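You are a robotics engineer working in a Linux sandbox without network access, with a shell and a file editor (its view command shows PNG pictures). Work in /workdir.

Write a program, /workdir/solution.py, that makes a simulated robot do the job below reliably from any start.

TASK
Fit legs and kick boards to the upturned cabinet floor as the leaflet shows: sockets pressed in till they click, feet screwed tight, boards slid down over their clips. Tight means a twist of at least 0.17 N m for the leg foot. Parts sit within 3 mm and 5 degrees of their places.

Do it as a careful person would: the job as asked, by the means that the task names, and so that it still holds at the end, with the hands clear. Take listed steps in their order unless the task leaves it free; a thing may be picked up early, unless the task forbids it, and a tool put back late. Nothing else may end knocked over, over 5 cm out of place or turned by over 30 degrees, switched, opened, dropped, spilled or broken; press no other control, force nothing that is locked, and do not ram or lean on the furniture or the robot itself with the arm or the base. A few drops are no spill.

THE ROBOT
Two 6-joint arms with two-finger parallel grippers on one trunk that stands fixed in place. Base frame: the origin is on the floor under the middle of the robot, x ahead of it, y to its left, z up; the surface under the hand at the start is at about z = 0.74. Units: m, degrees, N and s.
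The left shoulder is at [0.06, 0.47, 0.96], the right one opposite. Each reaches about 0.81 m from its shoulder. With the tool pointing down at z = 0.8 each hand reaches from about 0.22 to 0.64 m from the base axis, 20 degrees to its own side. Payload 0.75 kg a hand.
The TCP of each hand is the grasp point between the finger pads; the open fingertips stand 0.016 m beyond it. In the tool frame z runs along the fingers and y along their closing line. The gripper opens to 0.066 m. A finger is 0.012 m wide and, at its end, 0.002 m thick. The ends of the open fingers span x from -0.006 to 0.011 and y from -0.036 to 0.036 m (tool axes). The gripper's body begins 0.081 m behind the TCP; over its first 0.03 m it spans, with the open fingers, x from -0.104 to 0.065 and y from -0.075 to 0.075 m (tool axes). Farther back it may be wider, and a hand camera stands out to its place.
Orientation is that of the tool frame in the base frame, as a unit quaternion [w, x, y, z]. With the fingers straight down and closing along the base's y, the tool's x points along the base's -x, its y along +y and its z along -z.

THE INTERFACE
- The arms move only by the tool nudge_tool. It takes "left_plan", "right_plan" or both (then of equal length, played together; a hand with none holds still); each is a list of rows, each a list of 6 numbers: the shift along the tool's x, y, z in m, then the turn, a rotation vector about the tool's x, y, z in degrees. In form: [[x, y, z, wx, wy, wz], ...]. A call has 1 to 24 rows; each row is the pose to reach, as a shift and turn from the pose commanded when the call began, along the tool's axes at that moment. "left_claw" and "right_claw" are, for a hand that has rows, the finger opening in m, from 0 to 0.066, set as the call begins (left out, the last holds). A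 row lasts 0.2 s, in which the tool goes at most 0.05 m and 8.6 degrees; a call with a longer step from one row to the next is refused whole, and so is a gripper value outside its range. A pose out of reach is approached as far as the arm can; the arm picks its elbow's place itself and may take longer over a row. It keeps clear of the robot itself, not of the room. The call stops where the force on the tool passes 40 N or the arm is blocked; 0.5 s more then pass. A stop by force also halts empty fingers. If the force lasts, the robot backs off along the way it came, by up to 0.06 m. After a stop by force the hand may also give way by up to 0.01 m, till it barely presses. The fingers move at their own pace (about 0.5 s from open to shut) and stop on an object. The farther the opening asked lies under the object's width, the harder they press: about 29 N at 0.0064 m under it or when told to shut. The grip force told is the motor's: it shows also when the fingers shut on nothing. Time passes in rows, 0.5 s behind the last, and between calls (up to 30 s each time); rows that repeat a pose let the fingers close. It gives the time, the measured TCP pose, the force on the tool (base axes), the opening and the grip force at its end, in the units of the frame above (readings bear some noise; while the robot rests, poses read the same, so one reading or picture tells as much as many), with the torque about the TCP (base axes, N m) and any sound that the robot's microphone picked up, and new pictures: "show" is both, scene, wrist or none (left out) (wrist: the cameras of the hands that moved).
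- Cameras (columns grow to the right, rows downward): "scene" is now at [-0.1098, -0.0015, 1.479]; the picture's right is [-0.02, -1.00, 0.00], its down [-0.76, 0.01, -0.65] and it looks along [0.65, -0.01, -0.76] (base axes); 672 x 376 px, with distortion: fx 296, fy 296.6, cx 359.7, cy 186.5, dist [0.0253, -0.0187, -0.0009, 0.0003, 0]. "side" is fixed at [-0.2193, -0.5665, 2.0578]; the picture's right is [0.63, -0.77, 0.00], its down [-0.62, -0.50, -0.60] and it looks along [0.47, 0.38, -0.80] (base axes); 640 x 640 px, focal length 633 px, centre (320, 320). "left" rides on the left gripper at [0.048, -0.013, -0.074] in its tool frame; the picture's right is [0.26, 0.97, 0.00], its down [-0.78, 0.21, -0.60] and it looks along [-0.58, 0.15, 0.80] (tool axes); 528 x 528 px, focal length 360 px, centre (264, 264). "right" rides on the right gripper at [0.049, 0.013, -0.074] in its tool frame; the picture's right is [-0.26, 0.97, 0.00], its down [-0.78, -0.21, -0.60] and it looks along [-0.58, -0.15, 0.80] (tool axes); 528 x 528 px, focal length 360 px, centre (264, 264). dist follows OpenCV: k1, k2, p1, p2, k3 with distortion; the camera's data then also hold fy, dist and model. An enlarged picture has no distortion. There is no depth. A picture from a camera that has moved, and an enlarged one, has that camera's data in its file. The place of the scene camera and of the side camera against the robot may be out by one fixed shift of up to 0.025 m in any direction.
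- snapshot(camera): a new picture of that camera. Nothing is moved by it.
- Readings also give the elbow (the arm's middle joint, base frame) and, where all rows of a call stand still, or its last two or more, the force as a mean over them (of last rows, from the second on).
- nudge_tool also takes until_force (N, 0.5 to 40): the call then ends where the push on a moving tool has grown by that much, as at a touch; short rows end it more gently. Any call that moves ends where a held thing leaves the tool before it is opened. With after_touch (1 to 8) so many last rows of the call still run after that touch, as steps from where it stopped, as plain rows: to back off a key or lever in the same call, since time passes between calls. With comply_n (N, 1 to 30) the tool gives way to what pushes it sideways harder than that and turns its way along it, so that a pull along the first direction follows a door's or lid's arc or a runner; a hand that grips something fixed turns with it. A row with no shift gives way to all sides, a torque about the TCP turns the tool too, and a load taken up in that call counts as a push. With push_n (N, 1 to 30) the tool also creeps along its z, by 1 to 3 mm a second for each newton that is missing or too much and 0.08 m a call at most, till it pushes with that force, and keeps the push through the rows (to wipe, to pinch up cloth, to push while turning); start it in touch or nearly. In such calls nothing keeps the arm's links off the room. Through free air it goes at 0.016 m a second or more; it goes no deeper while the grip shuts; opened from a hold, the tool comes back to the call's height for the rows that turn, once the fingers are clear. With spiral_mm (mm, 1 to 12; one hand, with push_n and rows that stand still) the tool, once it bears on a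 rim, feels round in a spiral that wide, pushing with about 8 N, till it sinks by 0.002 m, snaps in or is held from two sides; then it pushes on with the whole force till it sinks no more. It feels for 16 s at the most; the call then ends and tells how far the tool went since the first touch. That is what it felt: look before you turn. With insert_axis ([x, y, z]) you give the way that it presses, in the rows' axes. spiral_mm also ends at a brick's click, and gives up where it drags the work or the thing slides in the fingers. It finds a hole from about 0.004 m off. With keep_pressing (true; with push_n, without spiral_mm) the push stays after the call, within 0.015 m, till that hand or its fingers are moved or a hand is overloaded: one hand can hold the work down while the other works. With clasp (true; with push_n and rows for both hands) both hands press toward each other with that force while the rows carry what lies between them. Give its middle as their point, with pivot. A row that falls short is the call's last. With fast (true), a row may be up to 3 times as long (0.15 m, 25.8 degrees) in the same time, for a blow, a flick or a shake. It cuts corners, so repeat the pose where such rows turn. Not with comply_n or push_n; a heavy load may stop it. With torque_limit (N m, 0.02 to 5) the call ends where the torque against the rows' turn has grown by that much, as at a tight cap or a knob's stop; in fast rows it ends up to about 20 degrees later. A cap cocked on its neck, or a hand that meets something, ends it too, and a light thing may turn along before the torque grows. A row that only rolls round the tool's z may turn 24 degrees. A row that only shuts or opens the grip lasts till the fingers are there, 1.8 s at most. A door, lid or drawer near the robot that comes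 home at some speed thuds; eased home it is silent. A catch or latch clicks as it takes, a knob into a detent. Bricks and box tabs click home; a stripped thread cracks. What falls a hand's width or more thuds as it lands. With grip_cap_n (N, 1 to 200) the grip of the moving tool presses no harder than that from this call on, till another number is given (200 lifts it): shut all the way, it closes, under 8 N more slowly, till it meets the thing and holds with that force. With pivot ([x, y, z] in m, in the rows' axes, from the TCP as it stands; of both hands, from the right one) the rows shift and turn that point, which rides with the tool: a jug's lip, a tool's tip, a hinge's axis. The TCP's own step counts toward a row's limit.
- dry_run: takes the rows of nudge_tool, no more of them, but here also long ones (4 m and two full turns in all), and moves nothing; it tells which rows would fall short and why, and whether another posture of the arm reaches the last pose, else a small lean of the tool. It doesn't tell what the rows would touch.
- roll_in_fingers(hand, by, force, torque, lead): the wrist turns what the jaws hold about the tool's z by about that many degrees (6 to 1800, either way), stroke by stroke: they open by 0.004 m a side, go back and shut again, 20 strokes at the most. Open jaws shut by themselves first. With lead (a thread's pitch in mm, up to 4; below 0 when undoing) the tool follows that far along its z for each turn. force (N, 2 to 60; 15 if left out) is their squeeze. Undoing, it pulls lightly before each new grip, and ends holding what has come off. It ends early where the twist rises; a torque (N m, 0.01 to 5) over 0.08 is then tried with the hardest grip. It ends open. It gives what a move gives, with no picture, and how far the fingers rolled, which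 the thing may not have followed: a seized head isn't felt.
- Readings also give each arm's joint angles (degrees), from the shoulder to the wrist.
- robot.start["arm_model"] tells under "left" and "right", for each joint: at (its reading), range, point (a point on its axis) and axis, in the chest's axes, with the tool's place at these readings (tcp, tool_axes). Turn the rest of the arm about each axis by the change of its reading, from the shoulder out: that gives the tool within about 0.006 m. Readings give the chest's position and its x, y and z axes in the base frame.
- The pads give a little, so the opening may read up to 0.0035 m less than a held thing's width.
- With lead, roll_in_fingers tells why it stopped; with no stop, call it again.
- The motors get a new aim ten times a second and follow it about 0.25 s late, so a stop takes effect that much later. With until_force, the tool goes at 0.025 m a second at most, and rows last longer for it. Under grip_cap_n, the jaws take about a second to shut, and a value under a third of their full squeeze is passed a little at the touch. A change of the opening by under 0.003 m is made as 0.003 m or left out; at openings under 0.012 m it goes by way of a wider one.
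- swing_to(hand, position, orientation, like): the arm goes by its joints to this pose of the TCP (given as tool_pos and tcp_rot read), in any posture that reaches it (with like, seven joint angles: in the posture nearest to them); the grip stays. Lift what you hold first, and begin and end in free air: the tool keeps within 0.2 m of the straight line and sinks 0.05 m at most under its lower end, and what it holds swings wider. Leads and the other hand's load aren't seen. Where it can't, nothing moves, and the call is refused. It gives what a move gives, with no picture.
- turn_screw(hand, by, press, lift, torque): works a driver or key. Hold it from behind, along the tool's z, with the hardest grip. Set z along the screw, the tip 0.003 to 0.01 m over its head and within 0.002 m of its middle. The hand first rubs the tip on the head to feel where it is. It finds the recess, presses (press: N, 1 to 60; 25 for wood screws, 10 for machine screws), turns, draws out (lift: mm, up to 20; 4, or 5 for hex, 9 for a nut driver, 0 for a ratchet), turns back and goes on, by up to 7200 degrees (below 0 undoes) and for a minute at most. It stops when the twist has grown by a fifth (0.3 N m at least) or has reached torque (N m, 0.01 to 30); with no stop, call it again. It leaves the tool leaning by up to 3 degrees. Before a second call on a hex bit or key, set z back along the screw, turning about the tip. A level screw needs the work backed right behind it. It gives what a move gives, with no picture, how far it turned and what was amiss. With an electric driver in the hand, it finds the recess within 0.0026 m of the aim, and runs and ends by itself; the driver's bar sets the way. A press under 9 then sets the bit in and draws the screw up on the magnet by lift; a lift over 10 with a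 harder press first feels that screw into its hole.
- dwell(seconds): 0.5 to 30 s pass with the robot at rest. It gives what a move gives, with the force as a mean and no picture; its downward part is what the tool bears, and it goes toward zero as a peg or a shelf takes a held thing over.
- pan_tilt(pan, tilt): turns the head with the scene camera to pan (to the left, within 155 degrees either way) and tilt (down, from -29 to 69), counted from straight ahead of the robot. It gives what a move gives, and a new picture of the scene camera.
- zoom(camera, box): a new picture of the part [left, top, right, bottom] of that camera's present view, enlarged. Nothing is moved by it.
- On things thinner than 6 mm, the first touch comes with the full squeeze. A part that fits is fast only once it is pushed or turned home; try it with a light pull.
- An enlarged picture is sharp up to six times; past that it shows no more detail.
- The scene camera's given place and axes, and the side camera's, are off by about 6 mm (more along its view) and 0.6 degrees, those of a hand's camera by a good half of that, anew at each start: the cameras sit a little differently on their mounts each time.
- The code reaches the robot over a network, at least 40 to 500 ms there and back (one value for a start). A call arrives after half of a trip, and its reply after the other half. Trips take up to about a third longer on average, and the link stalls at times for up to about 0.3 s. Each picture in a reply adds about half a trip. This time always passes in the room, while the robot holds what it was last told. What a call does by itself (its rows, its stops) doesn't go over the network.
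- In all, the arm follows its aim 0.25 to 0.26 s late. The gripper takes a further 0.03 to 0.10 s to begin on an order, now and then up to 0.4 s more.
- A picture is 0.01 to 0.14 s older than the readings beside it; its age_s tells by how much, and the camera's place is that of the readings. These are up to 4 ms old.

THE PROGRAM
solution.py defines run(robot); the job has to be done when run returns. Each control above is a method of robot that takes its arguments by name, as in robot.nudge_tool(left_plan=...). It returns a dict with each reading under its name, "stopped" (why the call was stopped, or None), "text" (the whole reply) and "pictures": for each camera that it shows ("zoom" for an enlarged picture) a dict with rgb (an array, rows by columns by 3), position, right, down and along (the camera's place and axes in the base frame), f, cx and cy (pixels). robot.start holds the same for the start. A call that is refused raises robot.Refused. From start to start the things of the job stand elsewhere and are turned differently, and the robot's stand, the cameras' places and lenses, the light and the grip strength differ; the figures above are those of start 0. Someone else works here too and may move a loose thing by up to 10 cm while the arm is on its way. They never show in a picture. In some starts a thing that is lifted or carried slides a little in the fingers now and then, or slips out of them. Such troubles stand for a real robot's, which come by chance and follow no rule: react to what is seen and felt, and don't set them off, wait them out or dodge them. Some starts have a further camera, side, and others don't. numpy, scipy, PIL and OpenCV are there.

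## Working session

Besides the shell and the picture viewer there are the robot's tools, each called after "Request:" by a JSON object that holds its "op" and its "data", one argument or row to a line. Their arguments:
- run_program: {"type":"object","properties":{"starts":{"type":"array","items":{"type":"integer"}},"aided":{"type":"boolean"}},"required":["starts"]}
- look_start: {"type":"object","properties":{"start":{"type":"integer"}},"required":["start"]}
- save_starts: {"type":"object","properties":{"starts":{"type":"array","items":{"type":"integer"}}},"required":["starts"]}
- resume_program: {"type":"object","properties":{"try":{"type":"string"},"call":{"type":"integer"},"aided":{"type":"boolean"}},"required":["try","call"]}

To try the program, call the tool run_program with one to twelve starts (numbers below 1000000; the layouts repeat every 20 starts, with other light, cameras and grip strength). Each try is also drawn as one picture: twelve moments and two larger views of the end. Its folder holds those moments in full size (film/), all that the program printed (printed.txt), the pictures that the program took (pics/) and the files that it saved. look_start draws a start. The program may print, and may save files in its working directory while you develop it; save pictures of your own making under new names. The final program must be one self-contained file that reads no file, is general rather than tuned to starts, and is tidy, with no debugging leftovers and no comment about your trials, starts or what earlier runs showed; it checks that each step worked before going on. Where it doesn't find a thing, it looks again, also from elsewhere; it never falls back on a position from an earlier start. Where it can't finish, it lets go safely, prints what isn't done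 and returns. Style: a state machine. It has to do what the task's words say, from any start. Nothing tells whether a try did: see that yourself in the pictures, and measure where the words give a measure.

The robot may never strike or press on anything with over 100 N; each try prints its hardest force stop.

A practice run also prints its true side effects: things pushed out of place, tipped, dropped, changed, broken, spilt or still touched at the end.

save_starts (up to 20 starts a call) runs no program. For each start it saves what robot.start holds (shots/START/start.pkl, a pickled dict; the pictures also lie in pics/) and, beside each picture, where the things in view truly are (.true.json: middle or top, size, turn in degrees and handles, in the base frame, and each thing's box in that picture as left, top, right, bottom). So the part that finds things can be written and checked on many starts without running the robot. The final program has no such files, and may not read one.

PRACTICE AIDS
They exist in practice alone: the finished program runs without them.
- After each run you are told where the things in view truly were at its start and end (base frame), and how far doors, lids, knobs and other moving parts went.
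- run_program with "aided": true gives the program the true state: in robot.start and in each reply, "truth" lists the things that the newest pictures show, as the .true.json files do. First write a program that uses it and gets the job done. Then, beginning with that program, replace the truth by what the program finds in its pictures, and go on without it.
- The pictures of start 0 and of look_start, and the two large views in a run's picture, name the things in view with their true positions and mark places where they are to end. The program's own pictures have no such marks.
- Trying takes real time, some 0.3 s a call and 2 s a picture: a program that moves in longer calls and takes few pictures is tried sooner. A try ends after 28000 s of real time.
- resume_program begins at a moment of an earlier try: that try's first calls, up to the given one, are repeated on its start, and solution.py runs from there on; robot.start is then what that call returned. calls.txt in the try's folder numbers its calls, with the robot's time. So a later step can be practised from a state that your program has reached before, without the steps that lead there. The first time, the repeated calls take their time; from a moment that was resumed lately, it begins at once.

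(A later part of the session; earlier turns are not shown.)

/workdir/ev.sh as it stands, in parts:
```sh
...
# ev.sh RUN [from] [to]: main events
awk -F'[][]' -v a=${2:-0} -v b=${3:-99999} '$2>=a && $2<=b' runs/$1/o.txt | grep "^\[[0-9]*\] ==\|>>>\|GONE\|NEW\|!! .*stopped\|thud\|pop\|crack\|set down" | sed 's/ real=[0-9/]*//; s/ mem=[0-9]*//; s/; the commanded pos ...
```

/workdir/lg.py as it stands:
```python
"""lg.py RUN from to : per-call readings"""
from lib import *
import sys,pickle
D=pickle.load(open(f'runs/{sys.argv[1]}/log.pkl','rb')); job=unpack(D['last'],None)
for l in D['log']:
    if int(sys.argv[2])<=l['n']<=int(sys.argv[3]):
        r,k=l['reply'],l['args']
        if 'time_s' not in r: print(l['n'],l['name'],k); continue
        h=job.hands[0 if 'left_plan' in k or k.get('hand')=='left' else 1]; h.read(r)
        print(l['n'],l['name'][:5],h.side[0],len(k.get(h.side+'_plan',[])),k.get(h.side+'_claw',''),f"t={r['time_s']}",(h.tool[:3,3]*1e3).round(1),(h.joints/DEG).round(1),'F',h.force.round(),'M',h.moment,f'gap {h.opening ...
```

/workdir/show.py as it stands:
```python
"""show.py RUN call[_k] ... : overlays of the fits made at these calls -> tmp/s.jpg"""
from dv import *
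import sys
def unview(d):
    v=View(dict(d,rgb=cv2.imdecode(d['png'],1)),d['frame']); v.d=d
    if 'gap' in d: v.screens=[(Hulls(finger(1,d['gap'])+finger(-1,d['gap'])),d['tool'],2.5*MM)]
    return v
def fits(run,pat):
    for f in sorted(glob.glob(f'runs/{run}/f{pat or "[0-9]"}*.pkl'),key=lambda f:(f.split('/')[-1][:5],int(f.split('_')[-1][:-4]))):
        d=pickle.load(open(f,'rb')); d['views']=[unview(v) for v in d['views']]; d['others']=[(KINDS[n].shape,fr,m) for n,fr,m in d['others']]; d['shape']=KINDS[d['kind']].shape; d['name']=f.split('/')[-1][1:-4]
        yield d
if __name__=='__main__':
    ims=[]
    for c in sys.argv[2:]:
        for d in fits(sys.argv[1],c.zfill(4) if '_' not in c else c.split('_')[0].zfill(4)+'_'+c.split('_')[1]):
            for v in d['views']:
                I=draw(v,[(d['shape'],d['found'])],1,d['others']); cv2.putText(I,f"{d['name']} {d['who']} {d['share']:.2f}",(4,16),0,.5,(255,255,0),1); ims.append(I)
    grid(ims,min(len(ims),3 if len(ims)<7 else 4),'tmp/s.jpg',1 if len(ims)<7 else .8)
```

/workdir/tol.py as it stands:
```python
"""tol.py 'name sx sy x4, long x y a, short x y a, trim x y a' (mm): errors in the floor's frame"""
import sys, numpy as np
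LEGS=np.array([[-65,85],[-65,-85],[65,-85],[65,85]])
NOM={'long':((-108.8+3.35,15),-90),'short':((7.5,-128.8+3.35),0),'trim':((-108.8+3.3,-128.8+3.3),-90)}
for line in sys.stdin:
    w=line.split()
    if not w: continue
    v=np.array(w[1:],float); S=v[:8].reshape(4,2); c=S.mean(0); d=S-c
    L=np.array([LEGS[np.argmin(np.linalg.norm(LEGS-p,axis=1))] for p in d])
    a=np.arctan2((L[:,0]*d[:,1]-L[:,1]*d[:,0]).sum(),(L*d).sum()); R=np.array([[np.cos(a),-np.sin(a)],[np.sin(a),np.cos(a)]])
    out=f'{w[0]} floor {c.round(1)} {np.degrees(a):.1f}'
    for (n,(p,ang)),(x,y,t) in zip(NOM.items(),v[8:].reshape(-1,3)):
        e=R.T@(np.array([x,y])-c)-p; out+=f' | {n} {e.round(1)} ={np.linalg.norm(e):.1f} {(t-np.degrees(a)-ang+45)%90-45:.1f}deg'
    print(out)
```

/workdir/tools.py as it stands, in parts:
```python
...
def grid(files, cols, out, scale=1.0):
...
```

Request:
{"op": "run_program", "data": {
  "starts": [28,35,38,45,43,40,24,26]
}}

```text
start 28: the program ran to its end; ended at 2429 s after 1127 calls; force stops 0; side effects: none; picture: runs/031_start28/film.png
truly, at the start (base frame, m): leg post middle [0.485, 0.361, 0.78], turned 39.0 degrees; leg post middle [0.68, 0.135, 0.78], turned -173.0 degrees; leg post middle [0.487, 0.541, 0.78], turned 15.0 degrees; leg post middle [0.692, 0.2, 0.78], turned -77.0 degrees; kick board clip middle [0.482, 0.304, 0.747], turned 94.0 degrees; kick board clip middle [0.361, 0.376, 0.747], turned 34.0 degrees; kick board clip middle [0.628, 0.462, 0.747], turned -167.0 degrees; kick board clip middle [0.388, 0.497, 0.747], turned 40.0 degrees; long kick board middle [0.479, -0.307, 0.793], turned 6.0 degrees; short kick board middle [0.526, -0.471, 0.785], turned -177.0 degrees; corner trim middle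 [0.666, -0.357, 0.785], turned -148.0 degrees; leg socket middle [0.493, 0.204, 0.76], turned 77.0 degrees; leg socket middle [0.662, 0.314, 0.76], turned 148.0 degrees; leg socket middle [0.592, 0.203, 0.76], turned 178.0 degrees; leg socket middle [0.362, 0.206, 0.76], turned 39.0 degrees; leg foot middle [0.314, -0.212, 0.759], turned 22.0 degrees
truly, at the end (base frame, m): leg post middle [0.451, 0.111, 0.803], turned 87.0 degrees; leg post middle [0.581, 0.107, 0.803], turned 88.0 degrees; leg post middle [0.576, -0.063, 0.803], turned -92.0 degrees; leg post middle [0.445, -0.059, 0.803], turned -92.0 degrees; kick board clip middle [0.576, -0.071, 0.794], turned -2.0 degrees; kick board clip middle [0.437, -0.058, 0.794], turned -92.0 degrees; kick board clip middle [0.444, 0.112, 0.794], turned -93.0 degrees; kick board clip middle [0.445, -0.067, 0.808], turned -1.0 degrees; long kick board middle [0.409, 0.044, 0.803], turned -93.0 degrees; short kick board middle [0.518, -0.101, 0.803], turned -1.0 degrees; corner trim middle [0.403, -0.1, 0.803], turned -88.0 degrees; leg socket middle [0.451, 0.111, 0.767], turned 88.0 degrees; leg socket middle [0.581, 0.107, 0.767], turned 178.0 degrees; leg socket middle [0.445, -0.059, 0.767], turned 178.0 degrees; leg socket middle [0.575, -0.063, 0.767], turned -2.0 degrees; leg foot middle [0.581, 0.107, 0.84], turned 108.0 degrees
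Not done: 1 x corner trim

start 35: the program ran to its end; ended at 2444 s after 1112 calls; force stops 0; side effects: none; picture: runs/031_start35/film.png
truly, at the start (base frame, m): leg post middle [0.521, 0.289, 0.78], turned -37.0 degrees; leg post middle [0.584, 0.243, 0.78], turned -119.0 degrees; leg post middle [0.656, -0.097, 0.78], turned -100.0 degrees; leg post middle [0.593, 0.303, 0.78], turned 2.0 degrees; kick board clip middle [0.506, 0.212, 0.747], turned 147.0 degrees; kick board clip middle [0.65, 0.112, 0.747], turned 111.0 degrees; kick board clip middle [0.367, 0.224, 0.747], turned 91.0 degrees; kick board clip middle [0.456, 0.105, 0.747], turned 173.0 degrees; long kick board middle [0.275, -0.308, 0.785], turned -89.0 degrees; short kick board middle [0.545, -0.558, 0.785], turned -98.0 degrees; corner trim middle [0.66, -0.562, 0.785], turned -43.0 degrees; leg socket middle [0.279, 0.059, 0.76], turned -4.0 degrees; leg socket middle [0.38, 0.111, 0.76], turned 87.0 degrees; leg socket middle [0.333, 0.414, 0.76], turned -41.0 degrees; leg socket middle [0.504, 0.367, 0.76], turned 92.0 degrees; leg foot middle [0.653, -0.376, 0.759], turned 148.0 degrees
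truly, at the end (base frame, m): leg post middle [0.533, -0.032, 0.803], turned 177.0 degrees; leg post middle [0.396, -0.195, 0.803], turned 177.0 degrees; leg post middle [0.526, -0.201, 0.804], turned -93.0 degrees; leg post middle [0.403, -0.026, 0.803], turned -4.0 degrees; kick board clip middle [0.387, -0.194, 0.794], turned -93.0 degrees; kick board clip middle [0.396, -0.204, 0.808], turned -3.0 degrees; kick board clip middle [0.526, -0.209, 0.795], turned -3.0 degrees; kick board clip middle [0.395, -0.025, 0.794], turned -95.0 degrees; long kick board middle [0.359, -0.092, 0.803], turned -93.0 degrees; short kick board middle [0.468, -0.24, 0.803], turned -2.0 degrees; corner trim middle [0.352, -0.235, 0.803], turned -94.0 degrees; leg socket middle [0.526, -0.201, 0.768], turned -93.0 degrees; leg socket middle [0.533, -0.031, 0.767], turned -3.0 degrees; leg socket middle [0.403, -0.026, 0.767], turned 177.0 degrees; leg socket middle [0.396, -0.195, 0.767], turned -3.0 degrees; leg foot middle [0.533, -0.032, 0.84], turned -172.0 degrees
All parts are fitted.

start 38: the program ran to its end; ended at 2751 s after 1227 calls; force stops 0; side effects: none; picture: runs/031_start38/film.png
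truly, at the start (base frame, m): leg post middle [0.749, 0.368, 0.78], turned 4.0 degrees; leg post middle [0.692, 0.223, 0.78], turned -75.0 degrees; leg post middle [0.584, 0.489, 0.78], turned 98.0 degrees; leg post middle [0.625, 0.545, 0.78], turned 76.0 degrees; kick board clip middle [0.451, 0.411, 0.747], turned 178.0 degrees; kick board clip middle [0.672, 0.341, 0.747], turned 63.0 degrees; kick board clip middle [0.335, 0.417, 0.747], turned 157.0 degrees; kick board clip middle [0.522, 0.418, 0.747], turned 16.0 degrees; long kick board middle [0.554, -0.488, 0.785], turned -139.0 degrees; short kick board middle [0.436, -0.331, 0.793], turned -18.0 degrees; corner trim middle [0.808, -0.339, 0.785], turned -120.0 degrees; leg socket middle [0.368, 0.303, 0.76], turned 118.0 degrees; leg socket middle [0.561, 0.276, 0.76], turned 32.0 degrees; leg socket middle [0.457, 0.298, 0.76], turned -111.0 degrees; leg socket middle [0.72, 0.491, 0.76], turned -49.0 degrees; leg foot middle [0.346, -0.235, 0.759], turned 94.0 degrees
truly, at the end (base frame, m): leg post middle [0.435, -0.048, 0.803], turned -5.0 degrees; leg post middle [0.447, 0.121, 0.803], turned 174.0 degrees; leg post middle [0.577, 0.111, 0.803], turned 86.0 degrees; leg post middle [0.564, -0.059, 0.803], turned -94.0 degrees; kick board clip middle [0.439, 0.122, 0.794], turned -98.0 degrees; kick board clip middle [0.564, -0.067, 0.794], turned -4.0 degrees; kick board clip middle [0.435, -0.056, 0.808], turned -4.0 degrees; kick board clip middle [0.427, -0.047, 0.794], turned -97.0 degrees; long kick board middle [0.402, 0.057, 0.803], turned -94.0 degrees; short kick board middle [0.505, -0.094, 0.803], turned -5.0 degrees; corner trim middle [0.393, -0.085, 0.803], turned -90.0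 degrees; leg socket middle [0.447, 0.121, 0.767], turned 176.0 degrees; leg socket middle [0.577, 0.111, 0.767], turned 86.0 degrees; leg socket middle [0.564, -0.059, 0.767], turned 176.0 degrees; leg socket middle [0.434, -0.049, 0.767], turned -94.0 degrees; leg foot middle [0.447, 0.121, 0.84], turned -174.0 degrees
All parts are fitted.

start 45: the program ran to its end; ended at 1968 s after 920 calls; force stops 0; side effects: none; picture: runs/031_start45/film.png
truly, at the start (base frame, m): leg post middle [0.644, 0.275, 0.78], turned 161.0 degrees; leg post middle [0.591, 0.461, 0.78], turned 13.0 degrees; leg post middle [0.682, 0.453, 0.78], turned 52.0 degrees; leg post middle [0.471, 0.43, 0.78], turned 10.0 degrees; kick board clip middle [0.356, 0.519, 0.747], turned -77.0 degrees; kick board clip middle [0.633, 0.34, 0.747], turned 66.0 degrees; kick board clip middle [0.392, 0.651, 0.747], turned -31.0 degrees; kick board clip middle [0.487, 0.537, 0.747], turned 57.0 degrees; long kick board middle [0.52, -0.43, 0.785], turned 26.0 degrees; short kick board middle [0.435, -0.291, 0.793], turned 0.0 degrees; corner trim middle [0.544, -0.188, 0.785], turned 82.0 degrees; leg socket middle [0.337, 0.309, 0.76], turned 176.0 degrees; leg socket middle [0.47, 0.629, 0.76], turned -178.0 degrees; leg socket middle [0.716, 0.38, 0.76], turned 67.0 degrees; leg socket middle [0.459, 0.331, 0.76], turned -53.0 degrees; leg foot middle [0.279, 0.006, 0.759], turned 79.0 degrees
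truly, at the end (base frame, m): leg post middle [0.412, 0.188, 0.803], turned 180.0 degrees; leg post middle [0.542, 0.189, 0.804], turned 0.0 degrees; leg post middle [0.413, 0.018, 0.803], turned 1.0 degrees; leg post middle [0.542, 0.019, 0.804], turned -178.0 degrees; kick board clip middle [0.405, 0.018, 0.794], turned -91.0 degrees; kick board clip middle [0.413, 0.01, 0.808], turned 2.0 degrees; kick board clip middle [0.404, 0.188, 0.794], turned -92.0 degrees; kick board clip middle [0.543, 0.011, 0.795], turned 4.0 degrees; long kick board middle [0.372, 0.12, 0.803], turned -90.0 degrees; short kick board middle [0.488, -0.022, 0.803], turned 1.0 degrees; corner trim middle [0.544, -0.188, 0.785], turned 82.0 degrees; leg socket middle [0.543, 0.019, 0.768], turned 90.0 degrees; leg socket middle [0.542, 0.189, 0.768], turned -180.0 degrees; leg socket middle [0.413, 0.018, 0.767], turned 0.0 degrees; leg socket middle [0.412, 0.188, 0.767], turned 0.0 degrees; leg foot middle [0.542, 0.188, 0.841], turned 122.0 degrees
Not done: 1 x corner trim

start 43: the program ran to its end; ended at 2657 s after 1128 calls; force stops 0; side effects: none; picture: runs/031_start43/film.png
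truly, at the start (base frame, m): leg post middle [0.392, -0.084, 0.78], turned 85.0 degrees; leg post middle [0.472, 0.386, 0.78], turned 7.0 degrees; leg post middle [0.472, 0.098, 0.78], turned 1.0 degrees; leg post middle [0.621, 0.049, 0.78], turned -93.0 degrees; kick board clip middle [0.65, 0.304, 0.747], turned -63.0 degrees; kick board clip middle [0.511, 0.32, 0.747], turned -113.0 degrees; kick board clip middle [0.689, 0.231, 0.747], turned -107.0 degrees; kick board clip middle [0.671, 0.114, 0.747], turned 106.0 degrees; long kick board middle [0.505, -0.45, 0.793], turned 8.0 degrees; short kick board middle [0.516, -0.525, 0.793], turned 8.0 degrees; corner trim middle [0.722, -0.606, 0.785], turned -146.0 degrees; leg socket middle [0.381, -0.204, 0.76], turned -11.0 degrees; leg socket middle [0.415, 0.218, 0.76], turned 21.0 degrees; leg socket middle [0.548, 0.053, 0.76], turned -9.0 degrees; leg socket middle [0.547, 0.216, 0.76], turned 60.0 degrees; leg foot middle [0.373, -0.352, 0.759], turned 140.0 degrees
truly, at the end (base frame, m): leg post middle [0.642, -0.066, 0.803], turned 0.0 degrees; leg post middle [0.513, -0.066, 0.803], turned 179.0 degrees; leg post middle [0.643, -0.236, 0.803], turned -89.0 degrees; leg post middle [0.513, -0.236, 0.803], turned 180.0 degrees; kick board clip middle [0.505, -0.236, 0.794], turned -90.0 degrees; kick board clip middle [0.505, -0.066, 0.794], turned -90.0 degrees; kick board clip middle [0.644, -0.244, 0.794], turned 1.0 degrees; kick board clip middle [0.513, -0.245, 0.808], turned 0.0 degrees; long kick board middle [0.472, -0.135, 0.803], turned -91.0 degrees; short kick board middle [0.587, -0.276, 0.803], turned 1.0 degrees; corner trim middle [0.471, -0.278, 0.803], turned -90.0 degrees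; leg socket middle [0.643, -0.066, 0.767], turned 0.0 degrees; leg socket middle [0.513, -0.066, 0.767], turned -90.0 degrees; leg socket middle [0.513, -0.236, 0.767], turned 180.0 degrees; leg socket middle [0.643, -0.236, 0.767], turned 0.0 degrees; leg foot middle [0.642, -0.066, 0.84], turned -144.0 degrees
All parts are fitted.

start 40: the program ran to its end; ended at 2415 s after 1084 calls; force stops 0; side effects: none; picture: runs/031_start40/film.png
truly, at the start (base frame, m): leg post middle [0.671, 0.343, 0.78], turned -5.0 degrees; leg post middle [0.285, 0.141, 0.78], turned -83.0 degrees; leg post middle [0.472, 0.5, 0.78], turned 76.0 degrees; leg post middle [0.61, 0.28, 0.78], turned -123.0 degrees; kick board clip middle [0.569, 0.416, 0.747], turned 128.0 degrees; kick board clip middle [0.426, 0.42, 0.747], turned 111.0 degrees; kick board clip middle [0.307, 0.559, 0.747], turned 176.0 degrees; kick board clip middle [0.755, 0.391, 0.747], turned -66.0 degrees; long kick board middle [0.731, -0.404, 0.785], turned 83.0 degrees; short kick board middle [0.308, -0.344, 0.785], turned 101.0 degrees; corner trim middle [0.659, -0.416, 0.785], turned -128.0 degrees; leg socket middle [0.335, 0.252, 0.76], turned -94.0 degrees; leg socket middle [0.309, 0.366, 0.76], turned -83.0 degrees; leg socket middle [0.671, 0.051, 0.76], turned -35.0 degrees; leg socket middle [0.501, 0.255, 0.76], turned -158.0 degrees; leg foot middle [0.563, -0.42, 0.759], turned -98.0 degrees
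truly, at the end (base frame, m): leg post middle [0.415, -0.037, 0.803], turned -91.0 degrees; leg post middle [0.545, -0.04, 0.803], turned 179.0 degrees; leg post middle [0.418, 0.133, 0.803], turned 88.0 degrees; leg post middle [0.548, 0.129, 0.804], turned -91.0 degrees; kick board clip middle [0.407, -0.037, 0.794], turned -93.0 degrees; kick board clip middle [0.545, -0.048, 0.794], turned 1.0 degrees; kick board clip middle [0.409, 0.134, 0.794], turned -93.0 degrees; kick board clip middle [0.415, -0.045, 0.808], turned 0.0 degrees; long kick board middle [0.376, 0.066, 0.803], turned -91.0 degrees; short kick board middle [0.488, -0.079, 0.803], turned -1.0 degrees; corner trim middle [0.659, -0.416, 0.785], turned -128.0 degrees; leg socket middle [0.548, 0.13, 0.768], turned -91.0 degrees; leg socket middle [0.545, -0.039, 0.767], turned 179.0 degrees; leg socket middle [0.415, -0.037, 0.767], turned -1.0 degrees; leg socket middle [0.418, 0.133, 0.767], turned -91.0 degrees; leg foot middle [0.415, -0.037, 0.84], turned -60.0 degrees
Not done: 1 x corner trim

start 24: the program ran to its end; ended at 2509 s after 1061 calls; force stops 0; side effects: none; picture: runs/031_start24/film.png
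truly, at the start (base frame, m): leg post middle [0.703, 0.18, 0.78], turned -164.0 degrees; leg post middle [0.464, 0.53, 0.78], turned -178.0 degrees; leg post middle [0.587, 0.484, 0.78], turned 94.0 degrees; leg post middle [0.554, 0.305, 0.78], turned 30.0 degrees; kick board clip middle [0.35, 0.243, 0.747], turned 53.0 degrees; kick board clip middle [0.595, 0.219, 0.747], turned 130.0 degrees; kick board clip middle [0.357, 0.346, 0.747], turned -40.0 degrees; kick board clip middle [0.501, 0.231, 0.747], turned 15.0 degrees; long kick board middle [0.422, -0.491, 0.785], turned -51.0 degrees; short kick board middle [0.517, -0.282, 0.785], turned 2.0 degrees; corner trim middle [0.778, -0.355, 0.785], turned -63.0 degrees; leg socket middle [0.428, 0.225, 0.76], turned -169.0 degrees; leg socket middle [0.411, 0.426, 0.76], turned 95.0 degrees; leg socket middle [0.33, 0.132, 0.76], turned -14.0 degrees; leg socket middle [0.548, 0.387, 0.76], turned -48.0 degrees; leg foot middle [0.326, -0.156, 0.759], turned -72.0 degrees
truly, at the end (base frame, m): leg post middle [0.461, -0.086, 0.803], turned 0.0 degrees; leg post middle [0.591, -0.086, 0.803], turned 90.0 degrees; leg post middle [0.591, 0.084, 0.803], turned 90.0 degrees; leg post middle [0.462, 0.085, 0.803], turned 89.0 degrees; kick board clip middle [0.592, -0.095, 0.794], turned 0.0 degrees; kick board clip middle [0.461, -0.094, 0.808], turned 0.0 degrees; kick board clip middle [0.454, 0.085, 0.794], turned -91.0 degrees; kick board clip middle [0.453, -0.085, 0.794], turned -91.0 degrees; long kick board middle [0.421, 0.016, 0.803], turned -91.0 degrees; short kick board middle [0.534, -0.127, 0.803], turned 0.0 degrees; corner trim middle [0.419, -0.128, 0.803], turned -90.0 degrees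; leg socket middle [0.461, -0.085, 0.767], turned 90.0 degrees; leg socket middle [0.462, 0.085, 0.767], turned 90.0 degrees; leg socket middle [0.591, -0.086, 0.767], turned -90.0 degrees; leg socket middle [0.592, 0.084, 0.767], turned 0.0 degrees; leg foot middle [0.591, 0.084, 0.84], turned -56.0 degrees
All parts are fitted.

start 26: the program ran to its end; ended at 2816 s after 1093 calls; force stops 0; side effects: none; picture: runs/031_start26/film.png
truly, at the start (base frame, m): leg post middle [0.364, 0.31, 0.78], turned -84.0 degrees; leg post middle [0.483, 0.348, 0.78], turned 19.0 degrees; leg post middle [0.407, 0.388, 0.78], turned 76.0 degrees; leg post middle [0.598, 0.247, 0.78], turned 169.0 degrees; kick board clip middle [0.532, 0.564, 0.747], turned -42.0 degrees; kick board clip middle [0.589, 0.331, 0.747], turned 164.0 degrees; kick board clip middle [0.382, 0.455, 0.747], turned -60.0 degrees; kick board clip middle [0.704, 0.452, 0.747], turned 38.0 degrees; long kick board middle [0.522, -0.434, 0.785], turned -174.0 degrees; short kick board middle [0.431, -0.325, 0.793], turned -12.0 degrees; corner trim middle [0.611, -0.269, 0.785], turned -148.0 degrees; leg socket middle [0.303, 0.271, 0.76], turned -85.0 degrees; leg socket middle [0.392, 0.538, 0.76], turned -14.0 degrees; leg socket middle [0.668, 0.272, 0.76], turned 59.0 degrees; leg socket middle [0.499, 0.432, 0.76], turned 85.0 degrees; leg foot middle [0.278, -0.141, 0.759], turned -119.0 degrees
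truly, at the end (base frame, m): leg post middle [0.541, -0.039, 0.803], turned -91.0 degrees; leg post middle [0.414, 0.134, 0.803], turned -92.0 degrees; leg post middle [0.544, 0.131, 0.803], turned 88.0 degrees; leg post middle [0.411, -0.036, 0.803], turned 89.0 degrees; kick board clip middle [0.405, 0.135, 0.794], turned -92.0 degrees; kick board clip middle [0.403, -0.036, 0.794], turned -91.0 degrees; kick board clip middle [0.542, -0.046, 0.794], turned -1.0 degrees; kick board clip middle [0.411, -0.045, 0.808], turned -1.0 degrees; long kick board middle [0.372, 0.066, 0.803], turned -91.0 degrees; short kick board middle [0.484, -0.078, 0.803], turned 0.0 degrees; corner trim middle [0.37, -0.077, 0.803], turned -87.0 degrees; leg socket middle [0.414, 0.134, 0.767], turned -91.0 degrees; leg socket middle [0.541, -0.039, 0.767], turned -1.0 degrees; leg socket middle [0.411, -0.036, 0.767], turned 89.0 degrees; leg socket middle [0.544, 0.131, 0.767], turned 89.0 degrees; leg foot middle [0.414, 0.134, 0.84], turned -102.0 degrees
All parts are fitted.
```

```bash
cd /workdir; python3 tol.py <<'E'
28 451 111 581 107 445 -59 575 -63 409 44 -93 518 -101 -1 403 -100 -88
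35 526 -201 533 -31 403 -26 396 -195 359 -92 -93 468 -240 -2 352 -235 -94
38 447 121 577 111 564 -59 434 -49 402 57 -94 505 -94 -5 393 -85 -90
45 543 19 542 189 413 18 412 188 372 120 -90 488 -22 1 372 -22 0
43 643 -66 513 -66 513 -236 643 -236 472 -135 -91 587 -276 1 471 -278 -90
40 548 130 545 -39 415 -37 418 133 376 66 -91 488 -79 -1 376 -77 0
24 461 -85 462 85 591 -86 592 84 421 16 -91 534 -127 0 419 -128 -90
26 414 134 541 -39 411 -36 544 131 372 66 -91 484 -78 0 370 -77 -87
E
for s in 28 35 38 45 43 40 24 26; do echo "--- $s"; grep -h ">>>\|judge\|stopped\|thud\|END" runs/031_start$s/o.txt | grep -v "!! .*snap\|!! .*click" | sed 's/; the commanded pose.*//; s/seat True //; s/>>> Setback://; s/fast True //; s/  */ /g' | cut -c1-110 | awk '{k=$3$4$5$6$7$8; if(k!=last[$3]) print; last[$3]=k}'; done
```

```text
28 floor [513.  24.] -1.9 | long [0.8 1.5] =1.7 -1.1deg | short [1.7 0.7] =1.8 0.9deg | trim [-0.3 -2.1] =2.1 3.9deg
35 floor [ 464.5 -113.2] -2.4 | long [-0.8  1.8] =2.0 -0.6deg | short [ 1.3 -1. ] =1.6 0.4deg | trim [-1.8 -0.8] =2.0 -1.6deg
38 floor [505.5  31. ] -4.4 | long [0.3 3. ] =3.0 0.4deg | short [1.6 0.8] =1.7 -0.6deg | trim [2.2 1.2] =2.5 4.4deg
45 floor [477.5 103.5] 0.4 | long [0.1 2.2] =2.2 -0.4deg | short [ 2.2 -0.1] =2.2 0.6deg | trim [-0.8  0.7] =1.1 -0.4deg
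43 floor [ 578. -151.] 0.0 | long [-0.5  1. ] =1.1 -1.0deg | short [1.5 0.5] =1.6 1.0deg | trim [-1.5 -1.5] =2.1 0.0deg
40 floor [481.5  46.8] -1.0 | long [-0.4  2.3] =2.4 0.0deg | short [ 1.3 -0.2] =1.3 0.0deg | trim [ 2.3 -0.2] =2.3 1.0deg
24 floor [ 5.265e+02 -5.000e-01] -0.4 | long [-0.2  0.8] =0.8 -0.6deg | short [ 0.8 -1. ] =1.3 0.4deg | trim [-1.2 -2.7] =2.9 0.4deg
26 floor [477.5  47.5] -1.1 | long [-0.4  1.4] =1.5 0.1deg | short [1.5 0.1] =1.5 1.1deg | trim [ 0.5 -1.1] =1.2 4.1deg
--- 28
[165] !! nudge_tool None stopped in row 17 (left hand): the held thing left the tool
[165] the left arm was stopped in row 17 (left hand): the held thing left the tool
[256] !! nudge_tool None stopped in row 7 (left hand): the arm was blocked
[1019] judge long board [-1.9 0.5 -0. -0.6] askew False
[1060] judge long board [-1.7 0.6 -0. -0.5] askew False
[1060] judge short board [ 2.1 0.2 -0. -0.2] askew False
[1103] judge long board [-0.3 0.1 -0. -0.8] askew False
[1103] judge short board [ 0.8 0.1 -0. 1.2] askew False
[1104] judge corner trim [ 0.4 -2.9 -0. 6.2] askew True
[1110] the fingers did not close on the corner trim.
[1116] judge long board [-0.4 0.2 -0. -0.9] askew False
[1116] judge short board [ 0.8 0.6 -0. 1. ] askew False
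[1117] judge corner trim [-0. -2.1 -0. 7.5] askew True
[1127] >>> Not done: 1 x corner trim
[1127] END t=2429 real=2930/2603
--- 35
[699] !! nudge_tool None stopped in row 7 (right hand): the held thing left the tool
[718] the foot was not made out on its post.
[746] !! nudge_tool None stopped in row 4 (right hand): the held thing left the tool
[970] judge long board [ 2.1 -0.2 -0. 0.2] askew True
[988] judge long board [-1.6 -0.5 -0. -0.2] askew False
[1025] judge long board [-1.4 -0.2 -0. -0. ] askew False
[1025] judge short board [ 2.1 -0.6 -0. -0.1] askew False
[1067] judge long board [-1. -0.5 -0. -0.3] askew False
[1067] judge short board [ 0.8 -0.2 -0. 0.7] askew False
[1068] judge corner trim [-1.8 0.5 -0. -6.1] askew True
[1074] the fingers did not close on the corner trim.
[1080] judge long board [-1.1 0.8 -0. -0.7] askew False
[1080] judge short board [ 0.7 0.4 -0. 0.9] askew False
[1081] judge corner trim [-1.5 0.3 -0. -5.2] askew True
[1095] judge long board [-2.6 0.4 -0. 0.2] askew False
[1095] judge short board [ 0.3 0.3 -0. -0.8] askew False
[1096] judge corner trim [ 1.3 3. -0. -1.4] askew True
[1111] judge long board [-1.8 -0.4 -0. -0.4] askew False
[1111] judge short board [ 1. -0.5 -0. 0.2] askew False
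[1112] judge corner trim [-0.9 -0.5 -0. -1.2] askew False
[1112] >>> All parts are fitted.
[1112] END t=2443 real=2952/2542
--- 38
[140] !! nudge_tool None stopped in row 6 (right hand): the arm was blocked
[140] the right arm was stopped in row 6 (right hand): the arm was blocked
[141] !! nudge_tool None stopped in row 8 (right hand): the arm was blocked
[165] a socket is not where it was.
[204] the fingers did not close on the socket.
[359] the socket would not go in.
[842] !! nudge_tool None stopped in row 10 (right hand): the held thing left the tool
[1097] judge long board [ 0.1 -0.4 -0. -0.3] askew True
[1113] judge long board [-2.2 -0.8 -0. 0.2] askew False
[1157] judge short board [ 1.5 0.7 -0. 0.1] askew False
[1157] judge long board [-0.8 -0.8 -0. 0.2] askew True
[1174] judge long board [-2. -0.9 -0. -0.1] askew False
[1214] judge short board [ 0.6 0.2 -0. 1.1] askew False
[1214] judge long board [-0.8 -0.3 -0. 0.2] askew False
[1215] judge corner trim [-0.8 -0.7 1.2 -1.6] askew False
[1227] >>> All parts are fitted.
[1227] END t=2751 real=3254/2890
--- 45
[577] !! nudge_tool None stopped in row 24 (left hand): the held thing left the tool
[832] judge long board [-1.9 -0.4 -0. -0.6] askew False
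[871] judge long board [-1.5 -0.4 -0. -0.5] askew False
[871] judge short board [ 0.6 0.2 -0. -0.1] askew True
[892] judge long board [-1.4 -0.3 -0. -0.4] askew False
[892] judge short board [ 1.1 -0.4 -0. -0.1] askew True
[912] judge long board [-1.4 -0.2 -0. -0.3] askew False
[912] judge short board [ 1.6 -0.2 -0. 0.2] askew False
[912] no corner trim was found that a hand can fit.
[914] judge long board [-1.5 -0.2 -0. -0.4] askew False
[914] judge short board [ 1.5 -0.2 -0. 0.1] askew False
[920] >>> Not done: 1 x corner trim
[920] END t=1936 real=2607/2145
--- 43
[814] !! nudge_tool None stopped in row 14 (right hand): the held thing left the tool
[979] judge long board [-3.1 -0.1 -0. 0.2] askew True
[1000] judge long board [-1.2 -0.5 -0. -0.2] askew True
[1020] judge long board [-1.5 -0.6 -0. -0.3] askew False
[1055] judge long board [-1.3 -0.4 -0. -0.2] askew False
[1055] judge short board [ 1.3 0.2 -0. 0.1] askew False
[1098] judge long board [-1. -0.3 -0. -0.1] askew False
[1098] judge short board [ 0.5 0.1 -0. 0.6] askew False
[1099] judge corner trim [ 0.5 -2.5 -0. 4.7] askew True
[1105] the fingers did not close on the corner trim.
[1111] judge long board [-1. -0.2 -0. -0.3] askew False
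[1111] judge short board [ 0.6 1. -0. 0.8] askew False
[1112] judge corner trim [ 0.4 -2.1 -0. 5.7] askew True
[1127] judge long board [-0.8 -0.7 -0. -0.3] askew False
[1127] judge short board [ 0.4 0.6 -0. 1.1] askew False
[1128] judge corner trim [-0.7 -1.4 -0. -0.2] askew False
[1128] >>> All parts are fitted.
[1128] END t=2656 real=3165/2751
--- 40
[414] the clip would not go in.
[639] !! nudge_tool None stopped in row 16 (left hand): the held thing left the tool
[648] !! nudge_tool None stopped in row 4 (left hand): the held thing left the tool
[651] the foot was not made out on its post.
[929] !! nudge_tool None stopped in row 6 (right hand): the held thing left the tool
[1028] judge long board [-2.2 -0.6 -0. 0.2] askew False
[1067] judge long board [-2. -0.6 -0. 0.2] askew False
[1067] judge short board [ 0.5 0.9 -0. -0.4] askew True
[1084] judge long board [-1.6 -0.6 -0. 0.2] askew False
[1084] judge short board [ 1.8 -0.4 -0. -0.1] askew False
[1084] no corner trim was found that a hand can fit.
[1084] >>> Not done: 1 x corner trim
[1084] END t=2414 real=2892/2381
--- 24
[209] the socket would not go in.
[589] !! nudge_tool None stopped in row 19 (left hand): the held thing left the tool
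[623] !! nudge_tool None stopped in row 7 (left hand): the held thing left the tool
[963] judge long board [-2.6 -0.1 -0. -0. ] askew False
[999] judge long board [-2.4 -0.1 -0. -0. ] askew False
[999] judge short board [ 1.4 -0.8 -0. -0.5] askew False
[1040] judge long board [-1.4 -0.1 -0. -0.2] askew False
[1040] judge short board [ 0.1 -0.2 -0. 0.3] askew False
[1041] judge corner trim [-0.1 0.2 -0. -2.3] askew False
[1060] judge long board [-0.9 -0.7 -0. -0.6] askew False
[1060] judge short board [ 0.1 -0.7 -0. 0.7] askew False
[1061] judge corner trim [-1.1 -1.8 -0. 1. ] askew False
[1061] >>> All parts are fitted.
[1061] END t=2508 real=2881/2591
--- 26
[169] the socket would not go in.
[532] a foot is not where it was.
[959] judge long board [-2.3 -0.2 -0. 0.2] askew False
[1001] judge short board [ 0.4 0.8 -0. -0.6] askew True
[1001] judge long board [-1.1 -0.4 -0. 0.1] askew True
[1019] judge short board [ 1.7 -0.5 -0. 0.4] askew False
[1019] judge long board [-1. -0.4 -0. 0.1] askew True
[1034] judge short board [ 1.3 -0. -0. 0.1] askew False
[1034] judge long board [-1.8 -1.1 -0. 0.2] askew False
[1074] judge short board [ 0.8 0.1 -0. 0.8] askew False
[1074] judge long board [-0.5 -0.7 -0. 0.2] askew False
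[1075] judge corner trim [-1. 0.8 -0. -7.9] askew True
[1092] judge short board [ 0.4 -0.1 -0. 0.8] askew False
[1092] judge long board [-0.7 -0.5 -0. -0. ] askew False
[1093] judge corner trim [ 0.5 -1. -0. 3.2] askew False
[1093] >>> All parts are fitted.
[1093] END t=2813 real=3080/2738
```

```bash
cd /workdir && for s in 28 35; do echo "--- $s"; awk '/hooked/{p=1} p' runs/031_start$s/o.txt | grep -v "judge .*board\|floor" | sed 's/ real=[0-9/]*//; s/  */ /g; s/seat True //' | cut -c1-110; done
```

```text
--- 28
[1089] hooked True [ -3.1 -2.8 -24.2 -0.5 -0.5 0.7] [2. 2. 3.]
[1090] to -36.3 F0: [ -1.5 1.4 -37.8 0. -0.1 -0.1] [0. 1. 1.]
[1091] to -49.8 F0: [ -1.1 1.2 -52.3 0.1 -0.1 -0.1] [0. 1. 2.]
[1092] to -64.3 F0: [ -1.2 1. -66.9 -0. 0.1 0.1] [1. 0. 1.]
[1093] to -73.0 F0: [ -0.9 1. -73.7 0.1 0.1 -0.1] [0. 0. 3.]
[1093] settle
[1094] to -1.5 F0: [-0.8 0.2 -0.7 0. 0.1 -0.1] [-1. -1. 7.]
[1095] to -1.5 F0: [-0.7 0.3 -0.7 -0. 0.2 0. ] [-2. -2. 6.]
[1096] to -1.5 F0: [-0.6 0.1 -0.9 0. 0.1 0. ] [-1. -2. 8.]
[1099] gauge corner trim -0.0 0.85
[1104] judge corner trim [ 0.4 -2.9 -0. 6.2] fast True askew True
[1104] == fasten t=2385 mem=280
[1106] seen [ 0.2 -0.2 0. 0. 0. 0.2] 0.75
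[1107] free [-1.3 1.8 -0. 0.1 -0.2 0.5] [0. 1. 1.]
[1108] free [-0.4 -0. -0.5 0.1 0.3 0.1] [1. 1. 1.]
[1110] >>> Setback: the fingers did not close on the corner trim.
[1117] judge corner trim [-0. -2.1 -0. 7.5] fast True askew True
[1117] == fasten t=2407 mem=280
[1119] seen [ 0.1 -0. 0. 0. 0. -0.2] 0.75
[1120] free [ 0.3 0.4 -0.6 0.3 -0.2 0.1] [0. 1. 2.]
[1121] free [ 0.5 -0.6 0.7 -0.2 0.2 -0.1] [1. 0. 1.]
[1123] >>> Setback: the fingers did not close on the corner trim.
[1127] >>> Not done: 1 x corner trim
[1127] END t=2429
--- 35
[1053] hooked True [ -2.1 -2.8 -20.8 -0. -0. -0.2] [1. 3. 1.]
[1054] to -32.1 F0: [ 1.5 -0.6 -31.4 -0.1 -0.1 -0.5] [0. 0. 2.]
[1055] to -43.4 F0: [ 0.1 0.5 -44. 0. 0.2 -0.1] [0. 0. 2.]
[1056] to -56.0 F0: [ 0.2 0.4 -56.8 -0. 0.1 -0.3] [1. 0. 1.]
[1057] to -68.8 F0: [ 0.1 -0.2 -69. -0. 0. 0.1] [0. 0. 2.]
[1058] to -73.1 F0: [ 0.6 -0. -73.5 -0. -0.1 0.2] [0. 1. 1.]
[1058] settle
[1059] to -1.5 F0: [ 0.3 -0.6 -1.4 -0. -0.2 0. ] [ 0. -0. 4.]
[1060] to -1.5 F0: [ 0.3 0.4 -1.2 -0.2 0. 0.4] [-0. -1. 4.]
[1063] gauge corner trim -0.1 0.72
[1068] judge corner trim [-1.8 0.5 -0. -6.1] fast True askew True
[1068] == fasten t=2363 mem=281
[1070] seen [-0.3 0.6 0. 0. 0. -2. ] 0.88
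[1071] free [ 1.5 -1.1 -0. 0.1 -0.1 -0.4] [1. 0. 2.]
[1072] free [-0.6 0. -0.3 -0.2 -0.1 0.1] [1. 0. 3.]
[1074] >>> Setback: the fingers did not close on the corner trim.
[1081] judge corner trim [-1.5 0.3 -0. -5.2] fast True askew True
[1081] == fasten t=2385 mem=281
[1083] seen [-0.2 -0.3 0. 0. 0. 0. ] 0.80
[1084] free [-0.9 1.3 -0.5 -0.1 0.1 0.4] [0. 1. 2.]
[1085] free [ 2.8 3.3 8.2 0.9 -0.9 0.2] [-2. 0. 17.]
[1086] free [ 2.8 3.3 8.1 0.9 -0.9 -0.1] [-2. -2. 20.]
[1087] free [ 3.9 3.3 8.2 0.8 -1.3 0.1] [-3. -1. 25.]
[1089] >>> Setback: the fingers did not close on the corner trim.
[1096] judge corner trim [ 1.3 3. -0. -1.4] fast True askew True
[1096] == fasten t=2413 mem=281
[1098] seen [-0.7 0.4 0. 0. 0. -0.8] 0.73
[1099] free [ 0.9 -1.9 -0.9 -0.2 0. -0.2] [ 0. -0. 2.]
[1100] free [ 0.4 -0. 0.3 -0. 0.1 -0.1] [0. 1. 2.]
[1101] settle
[1102] to -1.5 F0: [ 0.3 1.2 0. 0.1 -0.2 0.1] [1. 1. 8.]
[1103] to -1.5 F0: [-0.3 0.9 0.3 0.2 -0. 0. ] [1. 1. 5.]
[1104] to -1.5 F0: [-0.4 -0.1 0.2 0.2 -0. 0. ] [0. 1. 5.]
[1107] gauge corner trim -1.0 0.89
[1112] judge corner trim [-0.9 -0.5 -0. -1.2] fast True askew False
[1112] == finish t=2443 mem=281
[1112] >>> All parts are fitted.
[1112] END t=2443
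```

```bash
cd /workdir && for s in 38 26; do echo "--- $s"; awk '/hooked/{p=1} p' runs/031_start$s/o.txt | grep -v "judge .*board\|floor" | sed 's/ real=[0-9/]*//; s/  */ /g; s/seat True //' | cut -c1-110; done; tail -22 runs/031_start45/o.txt | cut -c1-150;  tail -8 runs/031_start40/o.txt | cut -c1-150
```

```text
--- 38
[1200] hooked True [ -2.1 -4.2 -17.5 0.3 -0.1 -0.5] [1. 3. 1.]
[1201] to -31.0 F0: [ -1.5 -1.5 -33.5 -0.3 0.2 0.2] [-2. -1. 0.]
[1202] to -45.5 F0: [ 0.5 2.4 -44.8 -0.1 0. 0.1] [-1. -2. 1.]
[1203] to -56.8 F0: [ 0.9 3.3 -55.3 0.3 -0.1 0.1] [-0. -1. 1.]
[1204] to -67.3 F0: [ 0.9 2.3 -66. 0.4 -0.2 -0.2] [-0. 0. 1.]
[1205] to -73.5 F0: [ 0.8 2.5 -72.3 0.5 -0.3 0. ] [-0. 1. 2.]
[1205] settle
[1206] to -1.5 F0: [-0.2 -0.5 -1.5 0. 0. 0. ] [-2. -2. 1.]
[1209] gauge corner trim 1.2 0.83
[1215] judge corner trim [-0.8 -0.7 1.2 -1.6] fast True askew False
[1215] == fasten t=2721 mem=291
[1217] seen [ 0.5 -0.1 0. 0. 0. -0. ] 0.79
[1218] free [-0.7 0.5 -0.7 0. -0.3 0.3] [ 1. -0. 2.]
[1219] free [-0.2 2.9 6.9 0.5 -0.2 0.2] [-2. -2. 8.]
[1220] free [ 1.1 3.8 6.1 0.7 -0.4 0.2] [-2. -2. 12.]
[1221] free [ 1.1 2.6 6.2 0.8 -0.6 0.2] [-1. -0. 13.]
[1223] >>> Setback: the fingers did not close on the corner trim.
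[1227] >>> All parts are fitted.
[1227] END t=2751
--- 26
[1061] hooked True [ -2.2 -3.2 -23.1 -0.1 0.2 -0.2] [3. 4. 1.]
[1062] to -35.9 F0: [ 0.4 -0.1 -37.9 -0.2 0.4 -0.2] [-0. -0. 1.]
[1063] to -49.9 F0: [ 0.2 0. -51.8 -0.1 0.3 -0.1] [0. 1. 1.]
[1064] to -63.8 F0: [ -0.1 0. -66.5 -0.1 0.3 0.2] [0. 1. 2.]
[1065] to -73.5 F0: [ -0.5 0.2 -75. -0. 0.4 0.1] [ 0. -1. 3.]
[1065] settle
[1066] to -1.5 F0: [ 0.4 0.6 -1.4 -0. 0.3 -0.1] [ 0. -1. 6.]
[1067] to -1.5 F0: [ 0.5 0.3 -1.8 0.1 0.1 0.1] [-0. 0. 4.]
[1070] gauge corner trim -0.6 0.92
[1075] judge corner trim [-1. 0.8 -0. -7.9] fast True askew True
[1075] == fasten t=2771 mem=283
[1077] seen [ 0.5 -0.1 0. 0. 0. -0.4] 0.77
[1078] free [-3.1 2.3 -0. -0.1 -0. 0.6] [ 0. -0. 2.]
[1079] free [ 0.3 -0.6 -0.7 -0.1 0.1 0.1] [1. 1. 1.]
[1080] free [0.9 0.3 0.5 0.1 0. 0.2] [ 0. -1. 2.]
[1081] settle
[1082] to -1.5 F0: [ 1. -0.1 -0.1 0.1 0. -0.4] [-1. -0. 6.]
[1083] to -1.5 F0: [ 0.4 -0.7 -0.1 0.1 0.1 -0.3] [-1. -0. 8.]
[1084] to -1.5 F0: [ 0.5 -0.3 -0.2 0.3 0.1 -0.1] [1. 1. 6.]
[1087] gauge corner trim -1.8 0.88
[1093] judge corner trim [ 0.5 -1. -0. 3.2] fast True askew False
[1093] == finish t=2813 mem=283
[1093] >>> All parts are fitted.
[1093] END t=2813
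[895]   seen [-0.2  0.2  0.   0.   0.  -0.1] 0.74
[896]     free [-2.7  1.5 -2.7 -0.1  0.2  0.2] [-2. -3.  2.]
[897]     free [ 1.2 -0.1  1.1  0.   0.1  0. ] [ 0. -0.  1.]
[898]     free [ 0.4  1.2  1.6  0.3 -0.   0.1] [0. 1. 2.]
[899]   settle
[900]     to -1.5 F0: [-0.8  0.9 -0.1 -0.1  0.1 -0. ] [2. 2. 8.]
[901]     to -1.5 F0: [-0.6  0.5 -0.2 -0.1 -0.1  0.2] [1. 4. 8.]
[902]     to -1.5 F0: [-0.3  0.6 -0.1 -0.  -0.1  0.2] [-1.  1.  5.]
[903]     to -1.5 F0: [-0.7  0.1 -0.4 -0.1 -0.1  0.1] [1. 3. 8.]
[904]     to -1.5 F0: [-0.4  0.5 -0.4  0.1  0.   0.2] [3. 5. 8.]
[907]   gauge short board -1.6 0.89
[912]   floor [0.08 0.01 0.01] 0.66
[912]   judge long board [-1.4 -0.2 -0.  -0.3] seat True fast True askew False
[912]   judge short board [ 1.6 -0.2 -0.   0.2] seat True fast True askew False
[912] >>> Setback: no corner trim was found that a hand can fit.
[914]   floor [0.   0.07 0.  ] 0.67
[914]   judge long board [-1.5 -0.2 -0.  -0.4] seat True fast True askew False
[914]   judge short board [ 1.5 -0.2 -0.   0.1] seat True fast True askew False
[920]   NEW [('corner', 752, 225, 0.47, 'LYING')] missing []
[920] >>> Setback: no corner trim was found that a hand can fit.
[920] >>> Not done: 1 x corner trim
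[920] END t=1936 real=2607/2145
[1076]     to -1.5 F0: [-0.3  0.2 -0.3 -0.   0.4  0.1] [-1. -0.  7.]
[1079]   gauge short board -2.5 0.88
[1084]   floor [ 0.02 -0.01 -0.01] 0.74
[1084]   judge long board [-1.6 -0.6 -0.   0.2] seat True fast True askew False
[1084]   judge short board [ 1.8 -0.4 -0.  -0.1] seat True fast True askew False
[1084] >>> Setback: no corner trim was found that a hand can fit.
[1084] >>> Not done: 1 x corner trim
[1084] END t=2414 real=2892/2381
```

```bash
cd /workdir && cat > tmp/t.py <<'E'
import sys; sys.path.insert(0,'/workdir')
from show import *
ims=[]
for s in (28,35,43,24,26,38):
    run=f'031_start{s}'
    d=[d for d in fits(run,'') if d['kind']=='corner trim' and d['who']=='gauge'][0]
    v=d['views'][0]; I=v.rgb.copy(); cv2.putText(I,f"{s} {d['name']}",(4,16),0,.5,(255,255,0),1); ims.append(I)
grid(ims,3,'tmp/s.jpg',1)
E
python3 tmp/t.py; python3 lg.py 031_start28 1095 1110 | cut -c1-170;  python3 lg.py 031_start28 1120 1123 | cut -c1-170; python3 lg.py 031_start35 1073 1075 | cut -c1-170; python3 lg.py 031_start43 1104 1105 | cut -c1-170
```

```text
1095 nudge r 10  t=2373.1 [406.6 -90.4 867.3] [ 37.9  26.7  95.1  34.1  45.7 -70.5] F [-2. -2.  6.] M [-0.23  0.02 -0.02] gap 26.6 32.9 
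1096 nudge r 10  t=2375.7 [406.8 -90.6 867.1] [ 37.9  26.6  95.2  34.2  45.5 -70.7] F [-1. -2.  8.] M [-0.21  0.01 -0.02] gap 26.6 33.5 
1097 nudge r 4 0.0378 t=2377.3 [407.1 -90.2 865.3] [ 37.9  26.8  95.5  34.6  44.8 -70.9] F [0. 2. 4.] M [0.02 0.03 0.03] gap 37.6 0.0 
1098 nudge r 7  t=2379.3 [406.  -90.6 901.9] [ 38.   23.3  93.2  31.4  49.9 -66.7] F [ 0. -0. -3.] M [ 0.06 -0.03  0.04] gap 37.6 0.1 
1099 zoom {'camera': 'right', 'box': [112, 0, 332, 220]}
1100 nudge r 18  t=2383.8 [ 255.3 -553.3 1052. ] [-22.9 -29.1 119.5  -0.1  89.8 -22.7] F [ 2. -1.  2.] M [-0.03 -0.06  0.04] gap 37.6 0.0 
1101 swing r 0  t=2384.6 [ 255.1 -553.2 1052. ] [-22.9 -29.1 119.6  -0.1  89.8 -22.6] F [-0. -1. -1.] M [ 0.02  0.02 -0.01] gap 37.6 0.0 
1102 zoom {'camera': 'scene', 'box': [125, 97, 370, 233]}
1103 zoom {'camera': 'scene', 'box': [333, 97, 578, 233]}
1104 zoom {'camera': 'scene', 'box': [328, 159, 440, 221]}
1105 nudge r 19 0.0352 t=2390.2 [419.7 -98.9 907.1] [45.8 31.9 72.9 -1.2 73.4 42.4] F [-4. -4.  1.] M [-0.05  0.05  0.03] gap 34.5 0.2 
1106 zoom {'camera': 'right', 'box': [134, 0, 363, 228]}
1107 nudge r 10  t=2393.0 [421.7 -97.3 878.1] [45.7 34.  75.  -1.2 68.9 42.4] F [0. 1. 1.] M [-0.03  0.08  0.05] gap 34.5 0.1 
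1108 nudge r 9  t=2395.4 [423.6 -99.1 855.7] [45.3 35.9 76.3 -1.  66.1 42.4] F [1. 1. 1.] M [-0.01  0.05  0.01] gap 34.5 0.1 
1109 nudge r 4 0.0 t=2396.9 [423.6 -98.6 855.6] [45.3 35.9 76.3 -0.9 66.  42.4] F [0. 1. 4.] M [-0.05  0.02  0.  ] gap 25.3 33.1 
1110 nudge r 4 0.0352 t=2398.3 [423.3 -99.3 854.7] [45.2 35.9 76.5 -0.9 65.9 42.4] F [0. 1. 1.] M [0.02 0.05 0.01] gap 35.4 0.2 
1120 nudge r 10  t=2415.2 [403.3 -81.9 877.5] [ 45.5  34.   75.2   6.6  69.1 -51.1] F [0. 1. 2.] M [-0.08  0.05  0.01] gap 35.4 0.1 
1121 nudge r 9  t=2417.6 [403.5 -81.9 856.9] [ 45.5  35.9  76.    6.6  67.  -51.1] F [1. 0. 1.] M [-0.05  0.08 -0.03] gap 35.4 0.0 
1122 nudge r 4 0.0 t=2419.2 [403.9 -82.  856.8] [ 45.5  35.9  76.    6.5  66.9 -51.1] F [ 1. -1.  5.] M [-0.03  0.07 -0.01] gap 26.4 33.1 
1123 nudge r 4 0.0352 t=2420.7 [403.7 -82.1 856.4] [ 45.5  36.   76.    6.6  67.  -51.1] F [ 1. -0.  1.] M [-0.03  0.02  0.01] gap 35.4 0.1 
1073 nudge r 4 0.0 t=2375.7 [ 343.6 -216.   855.7] [ 41.4  14.  113.5   0.9  47.  -38.5] F [ 2. -1.  4.] M [-0.1  -0.06  0.01] gap 26.8 32.9 
1074 nudge r 4 0.0352 t=2377.3 [ 342.7 -215.5  855.6] [ 41.4  14.  113.5   1.3  47.1 -38.5] F [1. 0. 2.] M [-0.03 -0.05 -0.01] gap 34.8 0.5 
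1075 nudge r 4 0.0428 t=2378.9 [ 342.7 -215.7  855.6] [ 41.6  14.1 113.4   0.8  47.2 -38.1] F [ 0. -2.  4.] M [ 0.02 -0.05  0.09] gap 42.8 0.1 
1104 nudge r 4 0.0 t=2616.1 [ 481.4 -286.2  857.4] [26.4 25.8 94.  -5.1 52.6 16.4] F [0. 1. 4.] M [-0.07  0.11 -0.04] gap 25.9 29.2 
1105 nudge r 4 0.0352 t=2617.8 [ 481.2 -287.1  856.1] [26.3 25.9 94.  -5.3 52.7 16.3] F [-2.  0.  1.] M [0.03 0.02 0.  ] gap 34.9 0.2 
```

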